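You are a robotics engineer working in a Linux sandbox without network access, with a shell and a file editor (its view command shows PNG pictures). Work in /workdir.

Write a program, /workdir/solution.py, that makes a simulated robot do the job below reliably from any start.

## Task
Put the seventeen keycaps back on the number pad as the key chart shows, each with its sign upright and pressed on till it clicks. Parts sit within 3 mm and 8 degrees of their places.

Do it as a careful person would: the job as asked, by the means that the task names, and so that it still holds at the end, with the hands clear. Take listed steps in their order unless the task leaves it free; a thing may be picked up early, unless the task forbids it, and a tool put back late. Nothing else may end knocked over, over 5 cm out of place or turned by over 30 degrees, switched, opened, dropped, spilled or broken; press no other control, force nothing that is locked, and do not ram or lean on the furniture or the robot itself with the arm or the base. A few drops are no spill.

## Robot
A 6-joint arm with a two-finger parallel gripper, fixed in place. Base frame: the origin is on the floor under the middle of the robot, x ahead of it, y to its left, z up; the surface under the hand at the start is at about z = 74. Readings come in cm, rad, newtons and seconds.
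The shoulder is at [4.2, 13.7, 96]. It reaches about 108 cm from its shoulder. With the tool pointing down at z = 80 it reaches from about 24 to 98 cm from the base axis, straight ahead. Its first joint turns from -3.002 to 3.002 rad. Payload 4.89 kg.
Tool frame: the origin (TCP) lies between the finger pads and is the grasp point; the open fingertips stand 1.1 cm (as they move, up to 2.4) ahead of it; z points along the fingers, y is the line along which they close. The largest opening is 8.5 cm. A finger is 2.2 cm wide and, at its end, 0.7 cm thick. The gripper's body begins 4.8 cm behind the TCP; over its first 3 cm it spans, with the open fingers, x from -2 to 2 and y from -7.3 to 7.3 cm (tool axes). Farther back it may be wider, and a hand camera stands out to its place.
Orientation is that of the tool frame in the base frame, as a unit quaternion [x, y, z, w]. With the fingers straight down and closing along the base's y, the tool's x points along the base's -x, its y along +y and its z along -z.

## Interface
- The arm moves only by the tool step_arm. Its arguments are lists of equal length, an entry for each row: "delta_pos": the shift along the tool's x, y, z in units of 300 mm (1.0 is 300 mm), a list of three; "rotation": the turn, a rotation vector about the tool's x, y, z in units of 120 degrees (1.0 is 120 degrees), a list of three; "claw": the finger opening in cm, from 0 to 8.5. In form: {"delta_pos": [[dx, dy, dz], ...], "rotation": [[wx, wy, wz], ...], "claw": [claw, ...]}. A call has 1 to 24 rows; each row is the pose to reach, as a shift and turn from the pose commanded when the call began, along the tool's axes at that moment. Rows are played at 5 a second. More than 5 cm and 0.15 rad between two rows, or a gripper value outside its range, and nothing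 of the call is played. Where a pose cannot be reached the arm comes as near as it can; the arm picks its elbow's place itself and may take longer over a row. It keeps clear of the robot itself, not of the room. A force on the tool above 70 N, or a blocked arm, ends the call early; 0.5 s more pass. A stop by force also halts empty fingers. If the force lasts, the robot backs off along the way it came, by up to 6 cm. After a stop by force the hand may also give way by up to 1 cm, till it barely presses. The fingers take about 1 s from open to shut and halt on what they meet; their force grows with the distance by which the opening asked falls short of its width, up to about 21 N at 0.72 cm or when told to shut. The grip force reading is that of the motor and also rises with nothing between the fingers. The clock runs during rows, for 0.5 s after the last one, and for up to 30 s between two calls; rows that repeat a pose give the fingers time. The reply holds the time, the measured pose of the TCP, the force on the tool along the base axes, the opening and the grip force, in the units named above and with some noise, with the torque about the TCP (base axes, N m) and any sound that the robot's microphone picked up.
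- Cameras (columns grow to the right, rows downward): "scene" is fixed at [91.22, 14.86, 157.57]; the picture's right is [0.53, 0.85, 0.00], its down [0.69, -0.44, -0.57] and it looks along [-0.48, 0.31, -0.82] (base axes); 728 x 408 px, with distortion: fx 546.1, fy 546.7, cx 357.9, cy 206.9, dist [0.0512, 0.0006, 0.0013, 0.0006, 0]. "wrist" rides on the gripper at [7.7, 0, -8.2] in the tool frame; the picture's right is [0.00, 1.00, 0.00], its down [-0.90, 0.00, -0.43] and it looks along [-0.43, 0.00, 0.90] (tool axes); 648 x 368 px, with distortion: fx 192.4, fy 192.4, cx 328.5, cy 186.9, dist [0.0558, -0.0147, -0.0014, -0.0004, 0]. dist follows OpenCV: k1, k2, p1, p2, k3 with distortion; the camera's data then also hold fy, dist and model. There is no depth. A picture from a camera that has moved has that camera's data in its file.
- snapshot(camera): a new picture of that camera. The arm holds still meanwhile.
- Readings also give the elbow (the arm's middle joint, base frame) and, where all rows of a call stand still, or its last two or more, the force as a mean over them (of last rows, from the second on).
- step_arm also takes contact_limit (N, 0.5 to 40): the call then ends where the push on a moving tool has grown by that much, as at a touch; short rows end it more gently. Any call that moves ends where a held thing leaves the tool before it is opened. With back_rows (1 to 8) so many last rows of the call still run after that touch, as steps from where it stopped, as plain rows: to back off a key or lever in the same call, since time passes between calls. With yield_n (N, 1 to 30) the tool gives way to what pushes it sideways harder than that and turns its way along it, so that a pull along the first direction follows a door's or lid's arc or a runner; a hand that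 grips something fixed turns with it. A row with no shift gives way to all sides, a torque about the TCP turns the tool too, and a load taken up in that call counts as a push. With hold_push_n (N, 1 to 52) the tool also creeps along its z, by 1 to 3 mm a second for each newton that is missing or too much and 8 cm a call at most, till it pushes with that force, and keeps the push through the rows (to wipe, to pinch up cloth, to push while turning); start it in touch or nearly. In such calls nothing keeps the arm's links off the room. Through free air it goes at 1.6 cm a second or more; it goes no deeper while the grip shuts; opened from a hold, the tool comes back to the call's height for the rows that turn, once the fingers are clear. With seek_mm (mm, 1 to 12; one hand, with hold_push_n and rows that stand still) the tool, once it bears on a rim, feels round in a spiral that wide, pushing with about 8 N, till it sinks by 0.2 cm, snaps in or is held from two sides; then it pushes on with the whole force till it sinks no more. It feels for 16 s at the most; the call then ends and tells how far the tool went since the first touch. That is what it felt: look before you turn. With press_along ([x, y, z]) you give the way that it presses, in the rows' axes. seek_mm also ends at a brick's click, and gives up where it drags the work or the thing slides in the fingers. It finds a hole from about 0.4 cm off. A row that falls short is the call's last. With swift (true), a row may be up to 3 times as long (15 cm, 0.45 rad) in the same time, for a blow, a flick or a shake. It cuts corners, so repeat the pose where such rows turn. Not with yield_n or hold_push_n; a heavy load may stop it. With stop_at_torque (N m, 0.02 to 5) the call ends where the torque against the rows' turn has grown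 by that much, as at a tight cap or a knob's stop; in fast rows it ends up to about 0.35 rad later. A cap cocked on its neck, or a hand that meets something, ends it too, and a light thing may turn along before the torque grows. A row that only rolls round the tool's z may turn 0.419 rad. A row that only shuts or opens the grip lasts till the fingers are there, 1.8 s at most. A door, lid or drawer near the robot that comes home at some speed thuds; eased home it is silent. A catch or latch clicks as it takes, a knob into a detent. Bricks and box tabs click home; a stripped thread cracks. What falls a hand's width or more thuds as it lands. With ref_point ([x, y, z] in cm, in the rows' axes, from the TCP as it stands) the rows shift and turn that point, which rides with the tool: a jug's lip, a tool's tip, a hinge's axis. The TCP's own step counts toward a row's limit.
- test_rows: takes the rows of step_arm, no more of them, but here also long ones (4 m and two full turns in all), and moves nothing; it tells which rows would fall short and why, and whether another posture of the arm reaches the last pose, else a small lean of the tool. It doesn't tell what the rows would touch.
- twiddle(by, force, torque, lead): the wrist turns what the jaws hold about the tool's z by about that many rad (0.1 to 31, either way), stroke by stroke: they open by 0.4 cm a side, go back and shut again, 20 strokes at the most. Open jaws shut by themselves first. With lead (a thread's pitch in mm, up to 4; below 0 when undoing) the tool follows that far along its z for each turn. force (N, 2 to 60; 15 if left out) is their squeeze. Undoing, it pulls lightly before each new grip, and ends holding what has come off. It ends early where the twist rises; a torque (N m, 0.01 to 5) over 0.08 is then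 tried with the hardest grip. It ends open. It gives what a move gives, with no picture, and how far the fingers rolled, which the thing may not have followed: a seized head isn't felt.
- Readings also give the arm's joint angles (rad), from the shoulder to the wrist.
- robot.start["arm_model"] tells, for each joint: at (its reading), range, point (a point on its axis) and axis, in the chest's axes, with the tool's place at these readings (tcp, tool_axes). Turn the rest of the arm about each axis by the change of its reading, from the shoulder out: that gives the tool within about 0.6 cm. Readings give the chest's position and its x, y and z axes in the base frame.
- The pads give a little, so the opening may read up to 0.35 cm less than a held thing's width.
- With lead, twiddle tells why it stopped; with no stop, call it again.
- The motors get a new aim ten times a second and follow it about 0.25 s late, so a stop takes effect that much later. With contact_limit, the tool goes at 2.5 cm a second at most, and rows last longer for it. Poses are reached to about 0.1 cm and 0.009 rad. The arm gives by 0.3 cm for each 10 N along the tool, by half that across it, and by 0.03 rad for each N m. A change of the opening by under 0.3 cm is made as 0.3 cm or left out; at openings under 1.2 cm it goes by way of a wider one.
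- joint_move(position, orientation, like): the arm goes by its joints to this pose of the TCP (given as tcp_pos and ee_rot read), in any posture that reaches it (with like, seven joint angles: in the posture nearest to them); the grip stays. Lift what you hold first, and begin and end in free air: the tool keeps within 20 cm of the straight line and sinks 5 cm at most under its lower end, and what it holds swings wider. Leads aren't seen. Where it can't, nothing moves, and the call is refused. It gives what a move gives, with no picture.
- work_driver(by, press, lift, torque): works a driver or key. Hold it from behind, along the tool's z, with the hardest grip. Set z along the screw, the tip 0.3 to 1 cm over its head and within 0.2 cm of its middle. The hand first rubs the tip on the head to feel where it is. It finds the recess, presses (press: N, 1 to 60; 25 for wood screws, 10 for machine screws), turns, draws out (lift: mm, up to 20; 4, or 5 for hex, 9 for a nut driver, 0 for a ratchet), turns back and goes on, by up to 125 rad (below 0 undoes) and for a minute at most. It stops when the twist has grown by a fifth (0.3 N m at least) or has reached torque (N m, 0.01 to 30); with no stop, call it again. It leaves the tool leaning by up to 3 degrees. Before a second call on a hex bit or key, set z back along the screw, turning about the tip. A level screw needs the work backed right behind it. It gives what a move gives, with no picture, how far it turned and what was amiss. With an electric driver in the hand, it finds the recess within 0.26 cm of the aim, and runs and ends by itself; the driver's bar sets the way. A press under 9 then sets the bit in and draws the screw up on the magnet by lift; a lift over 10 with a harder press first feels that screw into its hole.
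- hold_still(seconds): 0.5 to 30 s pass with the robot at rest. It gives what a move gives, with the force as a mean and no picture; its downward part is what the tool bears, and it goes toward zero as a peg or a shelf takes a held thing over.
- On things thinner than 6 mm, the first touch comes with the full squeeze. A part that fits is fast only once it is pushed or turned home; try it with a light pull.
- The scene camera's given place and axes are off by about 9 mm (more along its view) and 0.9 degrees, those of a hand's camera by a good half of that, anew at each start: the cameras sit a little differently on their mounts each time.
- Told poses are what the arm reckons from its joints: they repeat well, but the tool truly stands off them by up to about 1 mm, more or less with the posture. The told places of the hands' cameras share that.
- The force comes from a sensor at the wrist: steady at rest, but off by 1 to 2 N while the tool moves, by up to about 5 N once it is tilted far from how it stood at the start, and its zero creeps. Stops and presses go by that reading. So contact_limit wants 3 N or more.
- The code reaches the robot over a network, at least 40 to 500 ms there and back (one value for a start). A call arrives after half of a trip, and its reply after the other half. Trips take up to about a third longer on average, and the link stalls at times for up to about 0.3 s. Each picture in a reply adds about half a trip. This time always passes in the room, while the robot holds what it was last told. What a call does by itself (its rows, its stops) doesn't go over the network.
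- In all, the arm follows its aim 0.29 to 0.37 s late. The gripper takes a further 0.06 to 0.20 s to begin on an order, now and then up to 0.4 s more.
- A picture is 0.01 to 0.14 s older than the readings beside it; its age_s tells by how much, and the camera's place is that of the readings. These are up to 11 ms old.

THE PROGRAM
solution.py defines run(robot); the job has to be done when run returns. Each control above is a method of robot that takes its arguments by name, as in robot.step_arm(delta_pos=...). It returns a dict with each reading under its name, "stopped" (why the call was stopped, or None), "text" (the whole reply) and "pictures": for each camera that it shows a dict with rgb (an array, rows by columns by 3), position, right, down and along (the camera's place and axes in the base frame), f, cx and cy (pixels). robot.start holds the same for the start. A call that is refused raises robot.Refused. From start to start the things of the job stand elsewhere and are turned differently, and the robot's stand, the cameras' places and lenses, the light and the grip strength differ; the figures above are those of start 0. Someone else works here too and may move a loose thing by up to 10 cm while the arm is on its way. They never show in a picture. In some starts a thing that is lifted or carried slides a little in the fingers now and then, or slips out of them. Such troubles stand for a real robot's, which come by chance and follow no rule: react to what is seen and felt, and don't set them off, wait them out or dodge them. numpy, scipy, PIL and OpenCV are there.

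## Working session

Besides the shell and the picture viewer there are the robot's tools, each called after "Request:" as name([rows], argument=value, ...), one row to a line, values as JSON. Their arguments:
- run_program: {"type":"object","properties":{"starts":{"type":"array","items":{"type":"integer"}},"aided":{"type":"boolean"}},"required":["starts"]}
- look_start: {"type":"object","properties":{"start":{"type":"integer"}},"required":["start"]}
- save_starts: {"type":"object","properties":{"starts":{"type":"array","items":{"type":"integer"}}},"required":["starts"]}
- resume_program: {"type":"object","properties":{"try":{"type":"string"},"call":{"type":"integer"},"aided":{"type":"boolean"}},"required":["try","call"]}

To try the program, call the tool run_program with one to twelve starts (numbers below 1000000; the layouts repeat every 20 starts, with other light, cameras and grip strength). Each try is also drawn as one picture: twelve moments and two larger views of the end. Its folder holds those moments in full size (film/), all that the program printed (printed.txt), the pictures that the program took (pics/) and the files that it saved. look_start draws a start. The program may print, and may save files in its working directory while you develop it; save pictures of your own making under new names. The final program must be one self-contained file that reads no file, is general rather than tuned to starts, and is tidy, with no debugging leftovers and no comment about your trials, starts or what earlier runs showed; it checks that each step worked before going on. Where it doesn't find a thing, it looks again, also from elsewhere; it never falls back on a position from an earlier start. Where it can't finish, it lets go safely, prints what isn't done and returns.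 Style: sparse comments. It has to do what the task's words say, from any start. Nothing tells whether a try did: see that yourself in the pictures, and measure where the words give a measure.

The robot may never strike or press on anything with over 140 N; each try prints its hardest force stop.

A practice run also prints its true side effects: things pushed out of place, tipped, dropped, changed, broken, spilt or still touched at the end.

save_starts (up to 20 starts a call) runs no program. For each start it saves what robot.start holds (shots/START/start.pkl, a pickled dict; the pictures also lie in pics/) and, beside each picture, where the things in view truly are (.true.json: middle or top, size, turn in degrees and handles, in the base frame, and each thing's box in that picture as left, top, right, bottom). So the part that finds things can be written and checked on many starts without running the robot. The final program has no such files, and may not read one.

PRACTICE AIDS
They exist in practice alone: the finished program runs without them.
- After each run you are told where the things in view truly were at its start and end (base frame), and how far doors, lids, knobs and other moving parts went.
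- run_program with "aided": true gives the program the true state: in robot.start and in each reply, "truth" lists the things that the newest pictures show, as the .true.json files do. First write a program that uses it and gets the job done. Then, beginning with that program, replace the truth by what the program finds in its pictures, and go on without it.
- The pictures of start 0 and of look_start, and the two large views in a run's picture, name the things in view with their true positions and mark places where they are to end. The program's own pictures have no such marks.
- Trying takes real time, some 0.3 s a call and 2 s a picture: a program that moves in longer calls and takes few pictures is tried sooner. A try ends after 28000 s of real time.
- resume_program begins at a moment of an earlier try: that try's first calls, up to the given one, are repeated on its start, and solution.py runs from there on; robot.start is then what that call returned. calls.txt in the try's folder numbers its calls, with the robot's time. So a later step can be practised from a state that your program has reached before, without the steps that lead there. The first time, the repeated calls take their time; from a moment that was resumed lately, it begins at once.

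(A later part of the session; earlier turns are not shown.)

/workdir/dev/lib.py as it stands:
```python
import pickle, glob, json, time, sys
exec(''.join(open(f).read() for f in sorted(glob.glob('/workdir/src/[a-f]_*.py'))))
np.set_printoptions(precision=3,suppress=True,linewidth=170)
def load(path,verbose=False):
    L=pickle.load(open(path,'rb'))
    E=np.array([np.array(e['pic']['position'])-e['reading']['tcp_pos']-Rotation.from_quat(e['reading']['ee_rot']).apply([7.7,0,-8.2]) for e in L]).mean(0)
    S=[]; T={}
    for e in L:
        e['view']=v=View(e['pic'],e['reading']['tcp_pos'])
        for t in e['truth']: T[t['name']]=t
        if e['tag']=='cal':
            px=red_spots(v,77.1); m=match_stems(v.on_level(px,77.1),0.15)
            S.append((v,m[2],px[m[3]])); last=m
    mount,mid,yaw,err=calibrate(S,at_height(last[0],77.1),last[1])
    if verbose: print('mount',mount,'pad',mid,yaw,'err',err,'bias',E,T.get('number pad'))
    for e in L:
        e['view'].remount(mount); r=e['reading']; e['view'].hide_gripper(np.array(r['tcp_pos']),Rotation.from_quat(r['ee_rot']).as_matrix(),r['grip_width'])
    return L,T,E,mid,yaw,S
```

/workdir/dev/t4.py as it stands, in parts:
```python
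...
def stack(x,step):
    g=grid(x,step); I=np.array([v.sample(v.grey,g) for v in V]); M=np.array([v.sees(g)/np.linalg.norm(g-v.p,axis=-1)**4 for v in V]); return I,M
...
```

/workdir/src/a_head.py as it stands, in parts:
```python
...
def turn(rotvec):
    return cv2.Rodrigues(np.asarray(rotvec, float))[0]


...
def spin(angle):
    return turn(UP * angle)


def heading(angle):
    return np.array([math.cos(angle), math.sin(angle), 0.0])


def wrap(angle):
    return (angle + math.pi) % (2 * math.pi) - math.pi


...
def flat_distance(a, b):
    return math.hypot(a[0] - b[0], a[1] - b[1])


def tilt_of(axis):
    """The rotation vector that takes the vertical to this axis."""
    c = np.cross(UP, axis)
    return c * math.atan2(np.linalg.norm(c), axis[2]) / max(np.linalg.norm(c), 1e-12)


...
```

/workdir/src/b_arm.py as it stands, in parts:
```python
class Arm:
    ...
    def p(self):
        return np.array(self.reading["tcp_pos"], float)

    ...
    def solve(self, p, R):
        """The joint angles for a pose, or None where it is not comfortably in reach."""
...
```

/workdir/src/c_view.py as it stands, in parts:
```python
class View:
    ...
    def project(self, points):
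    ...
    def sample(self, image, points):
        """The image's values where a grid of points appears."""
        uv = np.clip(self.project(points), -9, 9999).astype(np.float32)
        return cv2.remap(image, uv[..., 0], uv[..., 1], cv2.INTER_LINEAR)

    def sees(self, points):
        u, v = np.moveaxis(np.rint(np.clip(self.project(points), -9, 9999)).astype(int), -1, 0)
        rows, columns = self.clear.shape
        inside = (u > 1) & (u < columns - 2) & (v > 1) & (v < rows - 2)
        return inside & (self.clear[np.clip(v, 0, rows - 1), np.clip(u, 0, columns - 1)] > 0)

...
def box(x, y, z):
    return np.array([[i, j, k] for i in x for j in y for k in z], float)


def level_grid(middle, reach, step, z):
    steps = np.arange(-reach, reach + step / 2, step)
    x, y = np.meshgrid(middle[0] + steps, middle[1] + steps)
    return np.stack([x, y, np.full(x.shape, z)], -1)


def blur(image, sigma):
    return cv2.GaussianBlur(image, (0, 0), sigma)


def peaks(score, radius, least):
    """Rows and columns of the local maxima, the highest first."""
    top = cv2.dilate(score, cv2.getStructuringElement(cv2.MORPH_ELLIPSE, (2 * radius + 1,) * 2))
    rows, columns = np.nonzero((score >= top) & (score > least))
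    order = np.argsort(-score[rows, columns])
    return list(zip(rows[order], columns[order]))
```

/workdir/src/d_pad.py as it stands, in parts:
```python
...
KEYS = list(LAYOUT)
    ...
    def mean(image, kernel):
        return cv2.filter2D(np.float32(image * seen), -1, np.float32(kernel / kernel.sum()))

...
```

View /workdir/v/a.png

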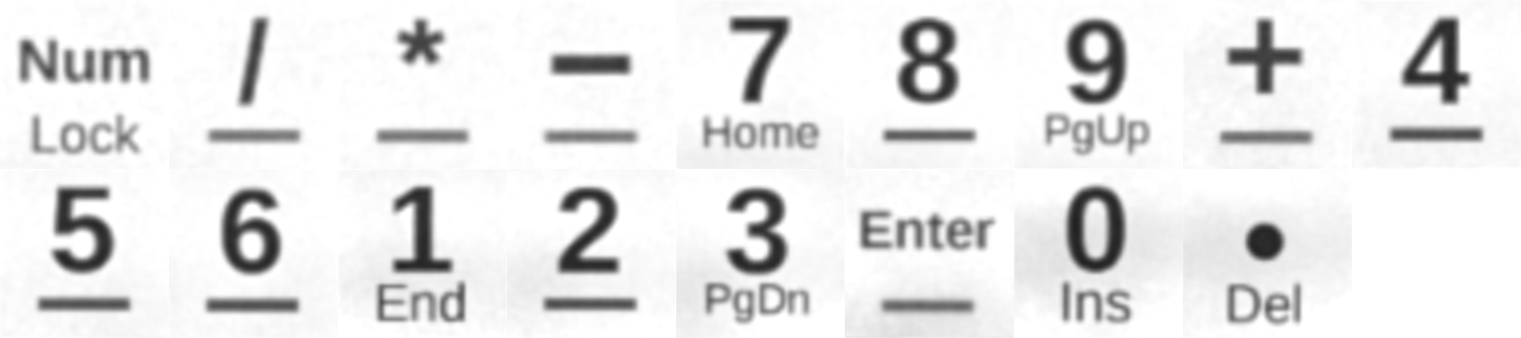

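View /workdir/v/b.png

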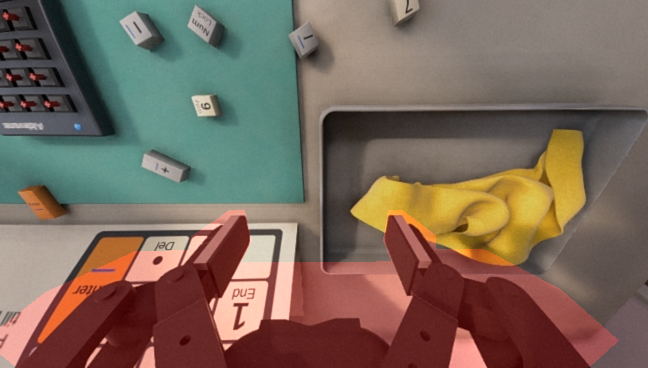

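```bash
cd /workdir; cat > dev/mkatlas.py <<'EOF'
import numpy as np, cv2, base64, sys, textwrap
def make(scale=0.335, dx=0.0, dy=0.0, write=True):
    ink=np.load('/workdir/v/ink_chart.npy').astype(np.float32); out=[]
    for m in ink:
        bg=cv2.GaussianBlur(cv2.morphologyEx(cv2.GaussianBlur(m,(0,0),2),cv2.MORPH_OPEN,np.ones((27,47))),(0,0),5)
        m=(m-bg)/(1-bg); near=cv2.dilate((m>0.22).astype(np.uint8),np.ones((11,11)))
        m=np.clip(m-0.025,0,1)*near/0.8
        k=0.05/(0.025*scale)
        m=cv2.GaussianBlur(m,(0,0),0.27*k)
        g=(np.arange(28)-13.5)*k; x,y=np.meshgrid(84+g-dx/0.025/scale,84+g+dy/0.025/scale)
        out.append(cv2.remap(m,np.float32(x),np.float32(y),cv2.INTER_LINEAR))
    A=np.clip(np.hstack(out),0,1); Q=(np.rint(A*15)*17).astype(np.uint8)
    if write:
        b=base64.b64encode(cv2.imencode('.png',Q,[cv2.IMWRITE_PNG_COMPRESSION,9,cv2.IMWRITE_PNG_STRATEGY,0])[1]).decode()
        open('/workdir/src/e_signs.py','w').write('\n# The ink of the seventeen signs, in the order of KEYS: a PNG strip at 20 pixels a cm.\nSIGN_STRIP = """\n'+'\n'.join(textwrap.wrap(b,116))+'\n"""\n')
        cv2.imwrite('/workdir/v/b.png',cv2.resize(255-Q,None,fx=3,fy=3,interpolation=0)); print(len(b))
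    return Q
if __name__=='__main__': make(*map(float,sys.argv[1:]))
EOF
python3 dev/mkatlas.py
cat > src/f_caps.py <<'EOF'

SIGNS = [np.pad(sign[::-1], 14) / np.float32(255) for sign in np.hsplit(
    cv2.imdecode(np.frombuffer(base64.b64decode(SIGN_STRIP), np.uint8), cv2.IMREAD_GRAYSCALE), len(KEYS))]
CAP_HEIGHT = 1.15
TAPER = 0.12
HALF = np.array([(1.85, 0.9) if key == "0" else (0.9, 1.85) if key in ("+", "Enter") else (0.9, 0.9) for key in KEYS])


class Cap:
    """A keycap: p is the middle of its top, and R's columns point right, up its sign and out of it."""

    def __init__(self, key, p, R, score=0.0):
        self.key, self.p, self.R, self.score = key, p, R, score
        self.doubt = 0.0

    @property
    def tilt(self):
        return math.acos(np.clip(self.R[2, 2], -1, 1))

    @property
    def yaw(self):
        x = turn(-tilt_of(self.R[:, 2])) @ self.R[:, 0]
        return math.atan2(x[1], x[0])

    def corners(self):
        x, y = HALF[self.key]
        return self.p + box((-x, x), (-y, y), (0, -CAP_HEIGHT)) @ self.R.T


def ink_at(sign, u, v):
    shape = u.shape
    u, v = (np.float32(w * 20 + 27.5).reshape(1, -1) for w in (u, v))
    return cv2.remap(sign, u, v, cv2.INTER_LINEAR).reshape(shape + sign.shape[2:])


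class SignBank:
    """Every sign at every turn, for a rough match against a level patch of a picture."""

    TURNS = np.arange(36) * math.pi / 18

    def __init__(self):
        v, u = np.mgrid[-7:8, -7:8] / 10
        self.disc = np.hypot(u, v) < 0.73
        u, v = u[self.disc], v[self.disc]
        self.weight = np.clip((0.85 - np.hypot(u, v)) / 0.3, 0, 1)
        self.trend = np.linalg.qr(np.c_[u * 0 + 1, u, v, (u * u + v * v) ** 2] * self.weight[:, None])[0]
        signs = [blur(sign, 1.3) for sign in SIGNS]
        self.bank = self.normalise(np.array([
            -ink_at(sign, u * math.cos(a) + v * math.sin(a), v * math.cos(a) - u * math.sin(a))
            for sign in signs for a in self.TURNS]), 0.0)

    def normalise(self, patches, noise):
        patches = patches * self.weight
        patches -= patches @ self.trend @ self.trend.T
        return np.float32(patches / np.sqrt((patches ** 2).sum(1, keepdims=True) + noise))

    def guesses(self, view, p, reach=0.9, tilts=(0.0,)):
        """The best rough pose near p for each sign, the best first."""
        planes = [turn(tilt * heading(a)) for tilt in tilts for a in np.arange(8 if tilt else 1) * math.pi / 4]
        level = level_grid((0, 0), reach + 0.7, 0.1, 0.0)
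        best = {}
        for R in planes:
            if R[:, 2] @ (view.p - p) < 0.3 * np.linalg.norm(view.p - p):
                continue
            grid = p + level @ R.T
            patch = np.log(blur(view.sample(view.grey, grid), 0.5) + 30)
            windows = np.lib.stride_tricks.sliding_window_view(patch, (15, 15))[..., self.disc]
            middles = grid[7:-7, 7:-7].reshape(-1, 3)
            scores = self.normalise(windows.reshape(len(middles), -1), 0.03) @ self.bank.T
            scores = (scores * view.sees(middles)[:, None]).reshape(len(middles), len(KEYS), -1)
            for key in range(len(KEYS)):
                at, a = np.unravel_index(scores[:, key].argmax(), scores[:, key].shape)
                score = scores[at, key, a] - 0.05 * (1 - R[2, 2]) ** 0.5
                if key not in best or score > best[key].score:
                    best[key] = Cap(key, middles[at], R @ spin(self.TURNS[a]), score)
        return sorted(best.values(), key=lambda cap: -cap.score)


class Patch:
    """The pixels of one cap's top in one view, and how well a pose explains them."""

    def __init__(self, view, cap, softness):
        self.eye, self.half = view.p, HALF[cap.key] - TAPER
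        x, y = self.half + 0.1
        outline = view.project(cap.p + box((-x, x), (-y, y), (0,)) @ cap.R.T)
        low = np.clip(outline.min(0), 1, view.grey.shape[::-1]).astype(int)
        high = np.clip(outline.max(0) + 1, 1, np.array(view.grey.shape[::-1]) - 1).astype(int)
        pixels = np.mgrid[low[0]:high[0], low[1]:high[1]].reshape(2, -1).T
        self.usable = 0 < len(pixels) < 9000 and cap.R[:, 2] @ (view.p - cap.p) > 0.2 * np.linalg.norm(view.p - cap.p)
        if not self.usable:
            return
        self.rays = view.rays(pixels)
        u, v, _ = self.hits(cap)
        keep = (abs(u) < x) & (abs(v) < y) & (view.clear[pixels[:, 1], pixels[:, 0]] > 0)
        self.rays, self.values = self.rays[keep], view.grey[pixels[keep, 1], pixels[keep, 0]]
        scale = (view.project(cap.p + 0.5 * cap.R.T[:2]) - view.project(cap.p - 0.5 * cap.R.T[:2])).T
        self.usable = ((abs(u) < 0.6) & (abs(v) < 0.6) & keep).sum() > max(30, 1.15 * abs(np.linalg.det(scale)))
        if not self.usable:
            return
        spread = softness ** 2 * np.linalg.inv(scale.T @ scale)
        self.edge_width = np.sqrt(np.diag(spread) + 0.02 ** 2)
        offsets = np.stack(np.mgrid[-9:10, -9:10][::-1], -1) / 20
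        kernel = np.exp(-0.5 * (offsets @ np.linalg.inv(spread + 1e-4 * np.eye(2)) * offsets).sum(-1))
        ink = cv2.filter2D(SIGNS[cap.key], -1, np.float32(kernel / kernel.sum()))
        self.ink = np.dstack([ink, *np.gradient(ink, 0.05)[::-1]])

    def hits(self, cap):
        eye, rays = (self.eye - cap.p) @ cap.R, self.rays @ cap.R
        slope = rays[:, :2] / np.minimum(rays[:, 2:], -1e-3)
        return *(eye[:2] - eye[2] * slope).T, slope

    def linearise(self, cap):
        """The residuals, their change with the pose, and the share that the sign explains."""
        u, v, slope = self.hits(cap)
        ink = ink_at(self.ink, u, v)
        beyond = np.tanh(0.85 * (np.c_[u, v, -u, -v] - np.tile(self.half, 2)) / np.tile(self.edge_width, 2))
        weight = np.prod(0.65 - 0.35 * beyond, 1)[:, None]
        basis = np.c_[u * 0 + 1, u, v, beyond + 1, ink[:, 0]] * weight
        values = self.values * weight[:, 0]
        normal = basis.T @ basis + 1e-3 * np.diag([0, 1, 1, 1, 1, 1, 1, 0.01])
        shades = np.linalg.solve(normal, basis.T @ values)
        residual = values - basis @ shades
        plain = values - basis[:, :7] @ np.linalg.solve(normal[:7, :7], basis[:, :7].T @ values)
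        share = (1 - residual @ residual / (plain @ plain + 1e-6)) * np.clip(-shades[7] / (0.25 * abs(shades[0]) + 1), 0, 1)
        steep = (1 - beyond ** 2) * 0.85 / np.tile(self.edge_width, 2) * shades[3:7]
        du, dv = ((shades[7] * ink[:, 1:] + EDGE_USE * (steep[:, :2] - steep[:, 2:])) * weight).T
        depth = du * slope[:, 0] + dv * slope[:, 1]
        change = np.c_[-du, -dv, depth, depth * v, -depth * u, du * v - dv * u]
        change -= basis @ np.linalg.solve(normal, basis.T @ change)
        noise = math.sqrt(residual @ residual / len(residual) + 0.3) * 2
        return residual / noise, change / noise, share

EDGE_USE = 1.0


def fit_cap(start, views, softness, z_slack=0.4, tilt_slack=0.3):
    """Refines a cap's pose on the views; the slacks tell how far its height and tilt may be off."""
    cap = Cap(start.key, start.p.copy(), start.R.copy())
    for extra, rounds in ((0.7, 4), (0.0, 4)):
        patches = [patch for patch in (Patch(view, cap, softness + extra) for view in views) if patch.usable]
        if not patches:
            return Cap(start.key, start.p, start.R)
        for _ in range(rounds):
            residuals, changes, shares = zip(*(patch.linearise(cap) for patch in patches))
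            prior = np.zeros((3, 6))
            prior[0, :3] = cap.R[2] / z_slack
            prior[1, 3] = prior[2, 4] = 1 / tilt_slack
            wanted = np.r_[(start.p[2] - cap.p[2]) / z_slack, tilt_of(start.R[:, 2] @ cap.R)[:2] / tilt_slack]
            J = np.vstack(changes + (prior,))
            normal = J.T @ J + np.diag([4.0, 4, 4, 2, 2, 2])
            step = np.linalg.solve(normal, J.T @ np.concatenate(residuals + (wanted,)))
            step /= max(1.0, np.abs(step).max() / 0.15)
            cap.p, cap.R = cap.p + cap.R @ step[:3], cap.R @ turn(step[3:])
    cap.score = float(np.average([patch.linearise(cap)[2] for patch in patches], weights=[len(patch.rays) for patch in patches]))
    cap.views = len(patches)
    return cap

EOF
cat > dev/t5.py <<'EOF'
exec(open('/workdir/dev/lib.py').read())
NAMES=dict(zip('lock slash star minus seven eight nine plus four five six one two three enter zero dot'.split(),range(17)))
sys.path.insert(0,'dev'); import mkatlas
D={s:load(f'runs/008_start{s}/log.pkl') for s in (0,2,11,8)}
def run(soft,verbose=False):
    out={}
    for s,(L,T,E,mid,yaw,S) in D.items():
        rows=[]
        for n,t in T.items():
            V=[e['view'] for e in L if e['tag']=='look '+n]
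            if len(V)<2 or t['tilt']: continue
            c=np.array(t['centre']); c[2]=t['foot_top_z'][0]+1.15
            c0=Cap(NAMES[n.split()[0]],c,spin(math.radians(t['yaw'])))
            f=fit_cap(fit_cap(c0,V,soft[s]+.5),V,soft[s])
            rows.append([*(f.p-c),np.degrees(wrap(f.yaw-c0.yaw)),np.degrees(f.tilt),f.score,c0.yaw,c0.key])
        out[s]=R=np.array(rows)
    return out
if __name__=='__main__':
  for sc in (0.31,0.325,0.34,0.355):
    SIGNS[:]=[np.pad(g[::-1],14)/np.float32(255) for g in np.hsplit(mkatlas.make(sc,write=False),17)]
    o=run({0:.6,2:1.1,11:.6,8:1.0}); print('scale',sc,[R[:,5].mean().round(3) for R in o.values()])
  for so in (0.4,0.6,0.8,1.0,1.2,1.5):
    SIGNS[:]=[np.pad(g[::-1],14)/np.float32(255) for g in np.hsplit(mkatlas.make(.335,write=False),17)]
    o=run({s:so for s in D}); print('soft',so,[R[:,5].mean().round(3) for R in o.values()])
  for tp in (0.08,0.12,0.16,0.2):
    TAPER=tp; o=run({0:.6,2:1.1,11:.6,8:1.0}); print('taper',tp,[R[:,5].mean().round(3) for R in o.values()])
  TAPER=.12
  for EDGE_USE in (0,1):
    o=run({0:.6,2:1.1,11:.6,8:1.0})
    for s,R in o.items(): print(s,len(R),R[:,:6].mean(0),R[:,:6].std(0))
EOF
python3 dev/t5.py
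```

```text
3052
scale 0.31 [np.float64(0.591), np.float64(0.704), np.float64(0.646), np.float64(0.685)]
scale 0.325 [np.float64(0.692), np.float64(0.768), np.float64(0.738), np.float64(0.746)]
scale 0.34 [np.float64(0.784), np.float64(0.824), np.float64(0.815), np.float64(0.794)]
scale 0.355 [np.float64(0.843), np.float64(0.858), np.float64(0.862), np.float64(0.822)]
soft 0.4 [np.float64(0.744), np.float64(0.731), np.float64(0.784), np.float64(0.729)]
soft 0.6 [np.float64(0.754), np.float64(0.785), np.float64(0.791), np.float64(0.774)]
soft 0.8 [np.float64(0.735), np.float64(0.813), np.float64(0.768), np.float64(0.79)]
soft 1.0 [np.float64(0.698), np.float64(0.814), np.float64(0.725), np.float64(0.779)]
soft 1.2 [np.float64(0.649), np.float64(0.794), np.float64(0.673), np.float64(0.75)]
soft 1.5 [np.float64(0.574), np.float64(0.745), np.float64(0.6), np.float64(0.689)]
taper 0.08 [np.float64(0.676), np.float64(0.748), np.float64(0.712), np.float64(0.716)]
taper 0.12 [np.float64(0.754), np.float64(0.806), np.float64(0.791), np.float64(0.779)]
taper 0.16 [np.float64(0.776), np.float64(0.822), np.float64(0.813), np.float64(0.801)]
taper 0.2 [np.float64(0.784), np.float64(0.832), np.float64(0.814), np.float64(0.803)]
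0 11 [0.01  0.024 0.048 0.204 9.933 0.687] [0.02  0.029 0.054 0.943 3.024 0.162]
2 11 [ 0.03  -0.054  0.007  0.221 12.135  0.749] [ 0.029  0.023  0.038  2.194 10.635  0.108]
11 14 [ 0.069 -0.005  0.084 -1.032  8.801  0.716] [0.028 0.019 0.041 1.491 5.055 0.113]
8 14 [-0.003 -0.012  0.077 -0.486 16.643  0.702] [ 0.021  0.027  0.048  1.978 12.1    0.097]
0 11 [ 0.01   0.021  0.038 -0.258  4.494  0.754] [0.016 0.029 0.048 0.455 2.305 0.093]
2 11 [ 0.033 -0.056 -0.008  0.41   4.23   0.806] [0.026 0.02  0.034 0.894 2.033 0.039]
11 14 [ 0.067 -0.005  0.069 -0.176  3.273  0.791] [0.027 0.02  0.04  0.553 1.962 0.049]
8 14 [ 0.001 -0.017  0.054  0.392  4.182  0.779] [0.018 0.024 0.036 0.556 2.677 0.044]
```

```bash
cd /workdir; cat > dev/t6.py <<'EOF'
exec(open('/workdir/dev/t5.py').read().split("if __name__")[0])
so={0:.55,2:.9,11:.55,8:.8}
def setsigns(*a): SIGNS[:]=[np.pad(g[::-1],14)/np.float32(255) for g in np.hsplit(mkatlas.make(*a,write=False),17)]
for TAPER in (0.14,0.17,0.2):
  for sc in (0.355,0.365,0.375,0.385):
    setsigns(sc); o=run(so); print(TAPER,sc,np.array([R[:,5].mean() for R in o.values()]),np.mean([R[:,4].mean() for R in o.values()]).round(2))
TAPER=.17
for dx,dy in ((0,0),(.02,0),(-.02,0),(0,.02),(0,-.02)):
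    setsigns(.37,dx,dy); o=run(so); 
    loc=[]
    for R in o.values():
        e=R[:,:2]-R[:,:2].mean(0); c,s=np.cos(R[:,6]),np.sin(R[:,6]); loc+=list(np.c_[c*e[:,0]+s*e[:,1],c*e[:,1]-s*e[:,0]])
    print(dx,dy,np.array([R[:,5].mean() for R in o.values()]),np.mean(loc,0),np.mean([R[:,4].mean() for R in o.values()]).round(2))
EOF
python3 dev/t6.py
```

```text
0.14 0.355 [0.859 0.89  0.88  0.855] 3.2
0.14 0.365 [0.88  0.903 0.894 0.865] 2.39
0.14 0.375 [0.881 0.904 0.89  0.864] 2.34
0.14 0.385 [0.867 0.894 0.873 0.853] 3.35
0.17 0.355 [0.868 0.9   0.885 0.87 ] 4.47
0.17 0.365 [0.886 0.913 0.897 0.878] 3.06
0.17 0.375 [0.886 0.911 0.894 0.875] 2.9
0.17 0.385 [0.874 0.9   0.878 0.86 ] 4.58
0.2 0.355 [0.875 0.909 0.886 0.874] 5.62
0.2 0.365 [0.893 0.919 0.899 0.88 ] 4.03
0.2 0.375 [0.892 0.917 0.896 0.877] 4.14
0.2 0.385 [0.879 0.905 0.881 0.864] 6.2
0 0 [0.888 0.913 0.897 0.877] [0.01  0.004] 2.81
0.02 0 [0.888 0.914 0.894 0.879] [-0.01   0.004] 2.84
-0.02 0 [0.889 0.913 0.899 0.874] [0.028 0.004] 3.22
0 0.02 [0.888 0.914 0.898 0.879] [ 0.009 -0.016] 2.66
0 -0.02 [0.889 0.912 0.897 0.875] [0.009 0.023] 3.07
```

```bash
cd /workdir; python3 dev/mkatlas.py 0.37 0.01 0.005; sed -i 's/^TAPER = 0.12/TAPER = 0.15/; s/EDGE_USE \* (steep\[:, :2\] - steep\[:, 2:\])/steep[:, :2] - steep[:, 2:]/; /^EDGE_USE/d' src/f_caps.py
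cat >> src/f_caps.py <<'EOF'

def lumps(view, z):
    """Places on a level where a picture shows corners at a keycap's scale, with their strength."""
    height = view.p[2] - z
    ahead = view.R[:, 2] * [1, 1, 0]
    grid = level_grid(view.p + 0.8 * height * ahead, min(1.35 * height, 32), 0.125, z)
    seen = view.sees(grid) & (np.linalg.norm(grid - view.p, axis=-1) < 1.75 * height)
    top = blur(np.log(view.sample(view.grey, grid) + 25), 0.8)
    dx, dy = (g * cv2.erode(np.uint8(seen), np.ones((5, 5))) for g in np.gradient(top))
    xx, xy, yy = blur(dx * dx, 5), blur(dx * dy, 5), blur(dy * dy, 5)
    corner = np.sqrt(np.maximum(xx + yy - np.hypot(xx - yy, 2 * xy), 0) / 2) * cv2.erode(np.uint8(seen), np.ones((9, 9)))
    return [(corner[at], grid[at]) for at in peaks(np.float32(corner), 12, 0.012)]

EOF
cat > dev/t7.py <<'EOF'
exec(open('/workdir/dev/t5.py').read().split("if __name__")[0])
so={0:.55,2:.9,11:.55,8:.8}; bank=SignBank()
for s,(L,T,E,mid,yaw,S) in D.items():
    found={}; fp=[]; t0=time.time(); n=0
    for e in L:
        if e['tag']!='survey': continue
        v=e['view']
        for st,p in lumps(v,75.5):
            l=(p-mid)@spin(yaw)
            if l[1]>16 or (abs(l[0])<5.5 and abs(l[1]-.6)<7.5): continue
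            n+=1
            G=bank.guesses(v,p,0.9,(0,0.4))
            F=sorted([fit_cap(g,[v],so[s],0.05,0.15) for g in G[:3]],key=lambda c:-c.score)
            t=min((t for t in T.values() if 'keycap' in t['name']),key=lambda t:flat_distance(t['centre'],p))
            if flat_distance(t['centre'],p)<2.2: found.setdefault(t['name'][:-7],[]).append('%.3f/%.2f/%.2f%s'%(st,G[0].score,F[0].score,'' if F[0].key==NAMES[t['name'][:-7]] else 'X'))
            else: fp.append((round(F[0].score,2),round(float(G[0].score),2),round(float(st),3),KEYS[F[0].key],l[:2].round().tolist()))
    print('start',s,n,'cands %.1fs'%(time.time()-t0))
    print('; '.join(k+' '+' '.join(x) for k,x in found.items())); print('missing',[k for k in NAMES if k not in found]); print('fp',len(fp),sorted(fp)[::-1][:7])
EOF
python3 dev/t7.py
```

```text
3408
start 0 74 cands 6.3s
minus 0.075/0.92/0.96 0.088/0.95/0.94 0.059/0.82/0.58X; nine 0.073/0.93/0.92 0.087/0.89/0.94 0.012/0.78/0.00X; star 0.073/0.83/0.37X 0.048/0.94/0.91; eight 0.069/0.92/0.96; six 0.061/0.82/0.46X 0.079/0.93/0.96 0.041/0.79/0.56X; plus 0.060/0.95/0.93 0.047/0.84/0.43X 0.068/0.87/0.52X 0.050/0.89/0.96; lock 0.055/0.93/0.91 0.070/0.91/0.89 0.068/0.90/0.88; enter 0.048/0.81/0.55X 0.043/0.79/0.55X; slash 0.089/0.86/0.89 0.057/0.83/0.62; seven 0.058/0.76/0.31X 0.037/0.92/0.95 0.037/0.90/0.95; three 0.093/0.85/0.91 0.071/0.84/0.65X 0.075/0.87/0.65X; two 0.064/0.84/0.89 0.065/0.86/0.92 0.086/0.83/0.64X 0.054/0.84/0.47X; five 0.063/0.92/0.92 0.063/0.88/0.92 0.021/0.84/0.60X 0.035/0.80/0.74X; one 0.076/0.91/0.92 0.071/0.84/0.51X 0.069/0.91/0.89; four 0.053/0.93/0.97
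missing ['zero', 'dot']
fp 33 [(0.93, 0.91, 0.086, '.', [14.0, -1.0]), (0.92, 0.93, 0.065, '.', [14.0, -0.0]), (0.79, 0.87, 0.053, '3', [-25.0, 7.0]), (0.73, 0.87, 0.038, '1', [-20.0, -10.0]), (0.73, 0.82, 0.02, 'Num Lock', [-25.0, 3.0]), (0.7, 0.8, 0.038, '1', [-22.0, 14.0]), (0.67, 0.85, 0.04, '1', [-21.0, 0.0])]
start 2 77 cands 5.5s
nine 0.090/0.94/0.97 0.082/0.91/0.97 0.062/0.84/0.97; zero 0.066/0.83/0.57X 0.051/0.86/0.81X 0.072/0.85/0.62X 0.068/0.85/0.63X 0.046/0.79/0.82X 0.036/0.78/0.66X; eight 0.062/0.94/0.98 0.097/0.95/0.96 0.063/0.84/0.97; enter 0.060/0.84/0.71X 0.048/0.84/0.51X 0.043/0.80/0.00X 0.022/0.82/0.00X; plus 0.054/0.78/0.72X 0.033/0.76/0.69X; star 0.047/0.83/0.65X 0.035/0.89/0.87; two 0.043/0.70/0.29X 0.042/0.79/0.49X 0.064/0.86/0.98 0.046/0.80/0.57X; one 0.040/0.91/0.98 0.042/0.79/0.00X; three 0.079/0.82/0.97 0.078/0.88/0.97 0.088/0.86/0.97 0.081/0.82/0.96; lock 0.058/0.88/0.92 0.073/0.83/0.54 0.048/0.89/0.93 0.052/0.86/0.59; seven 0.042/0.92/0.95 0.028/0.80/0.69X; slash 0.039/0.93/0.92 0.030/0.82/0.82; six 0.092/0.92/0.97 0.082/0.84/0.97 0.080/0.84/0.98; five 0.069/0.88/0.97 0.034/0.79/0.44X; minus 0.068/0.91/0.97 0.082/0.91/0.95 0.063/0.84/0.96; four 0.056/0.87/0.97 0.034/0.81/0.95
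missing ['dot']
fp 29 [(0.94, 0.89, 0.072, '.', [17.0, -1.0]), (0.85, 0.84, 0.031, '3', [-25.0, 7.0]), (0.81, 0.85, 0.034, '1', [-21.0, -10.0]), (0.8, 0.81, 0.047, '9', [-23.0, -11.0]), (0.8, 0.76, 0.045, '9', [-34.0, 11.0]), (0.75, 0.83, 0.056, '*', [17.0, -1.0]), (0.73, 0.85, 0.034, '3', [-45.0, 13.0])]
start 11 76 cands 5.5s
eight 0.083/0.94/0.94 0.061/0.90/0.93 0.049/0.88/0.81 0.056/0.85/0.94; minus 0.075/0.94/0.95 0.080/0.95/0.93 0.057/0.91/0.92 0.035/0.82/0.65X; enter 0.069/0.81/0.86 0.058/0.86/0.60X 0.068/0.81/0.47X 0.064/0.85/0.43X 0.050/0.82/0.59X; star 0.039/0.95/0.89 0.037/0.83/0.80X 0.042/0.84/0.75X; nine 0.069/0.95/0.94; zero 0.068/0.85/0.42X 0.064/0.85/0.46X 0.053/0.82/0.63X; plus 0.063/0.89/0.54X 0.054/0.85/0.38X 0.043/0.82/0.48X 0.036/0.88/0.48X; three 0.078/0.90/0.93; lock 0.069/0.88/0.90 0.065/0.84/0.83 0.067/0.90/0.87; five 0.067/0.88/0.95 0.066/0.91/0.96 0.088/0.88/0.91; slash 0.037/0.92/0.91 0.055/0.84/0.60X 0.028/0.93/0.87; two 0.092/0.94/0.95 0.091/0.92/0.94 0.079/0.88/0.94; one 0.074/0.95/0.95; six 0.072/0.95/0.96 0.069/0.91/0.96 0.064/0.81/0.64X; four 0.059/0.93/0.94 0.059/0.89/0.90; seven 0.051/0.93/0.96 0.050/0.96/0.94
missing ['dot']
fp 31 [(0.92, 0.92, 0.089, '.', [15.0, -1.0]), (0.92, 0.83, 0.037, '3', [-25.0, 7.0]), (0.91, 0.93, 0.073, '.', [14.0, -0.0]), (0.9, 0.9, 0.057, '.', [14.0, 0.0]), (0.89, 0.96, 0.089, '.', [14.0, -1.0]), (0.81, 0.82, 0.024, '8', [-25.0, 3.0]), (0.77, 0.82, 0.034, '/', [-22.0, -10.0])]
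start 8 83 cands 5.7s
one 0.095/0.94/0.95 0.068/0.90/0.97 0.053/0.85/0.97; three 0.091/0.97/0.96 0.083/0.96/0.96 0.068/0.84/0.96 0.013/0.70/0.87X; eight 0.084/0.94/0.97 0.042/0.81/0.45X; enter 0.071/0.79/0.48X 0.051/0.84/0.59X 0.067/0.84/0.47X 0.057/0.82/0.45X 0.050/0.80/0.67X; nine 0.071/0.90/0.96 0.065/0.88/0.97; zero 0.056/0.73/0.63X 0.045/0.82/0.63X 0.061/0.84/0.67X 0.040/0.84/0.64X; plus 0.053/0.85/0.72 0.045/0.85/0.65X 0.060/0.87/0.69 0.057/0.84/0.60X 0.042/0.83/0.70X 0.039/0.83/0.84X; six 0.047/0.85/0.66X 0.043/0.83/0.87X; lock 0.084/0.88/0.93 0.056/0.85/0.90 0.053/0.87/0.79X 0.046/0.82/0.68; five 0.079/0.91/0.96 0.046/0.77/0.88X 0.060/0.84/0.89X; seven 0.076/0.96/0.96 0.068/0.89/0.93; two 0.068/0.92/0.97 0.066/0.82/0.96 0.052/0.80/0.62X 0.047/0.82/0.82X; slash 0.060/0.93/0.91 0.026/0.87/0.93; minus 0.077/0.91/0.97 0.059/0.81/0.64X 0.059/0.86/0.89; star 0.054/0.95/0.94 0.038/0.93/0.95 0.059/0.88/0.75; four 0.034/0.83/0.95
missing ['dot']
fp 33 [(0.96, 0.95, 0.047, '.', [3.0, -9.0]), (0.96, 0.94, 0.073, '.', [3.0, -9.0]), (0.96, 0.9, 0.062, '.', [3.0, -8.0]), (0.83, 0.76, 0.015, '3', [-25.0, 4.0]), (0.76, 0.84, 0.038, '1', [-45.0, 13.0]), (0.75, 0.86, 0.03, 'Num Lock', [20.0, -10.0]), (0.71, 0.82, 0.026, '7', [20.0, 13.0])]
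```

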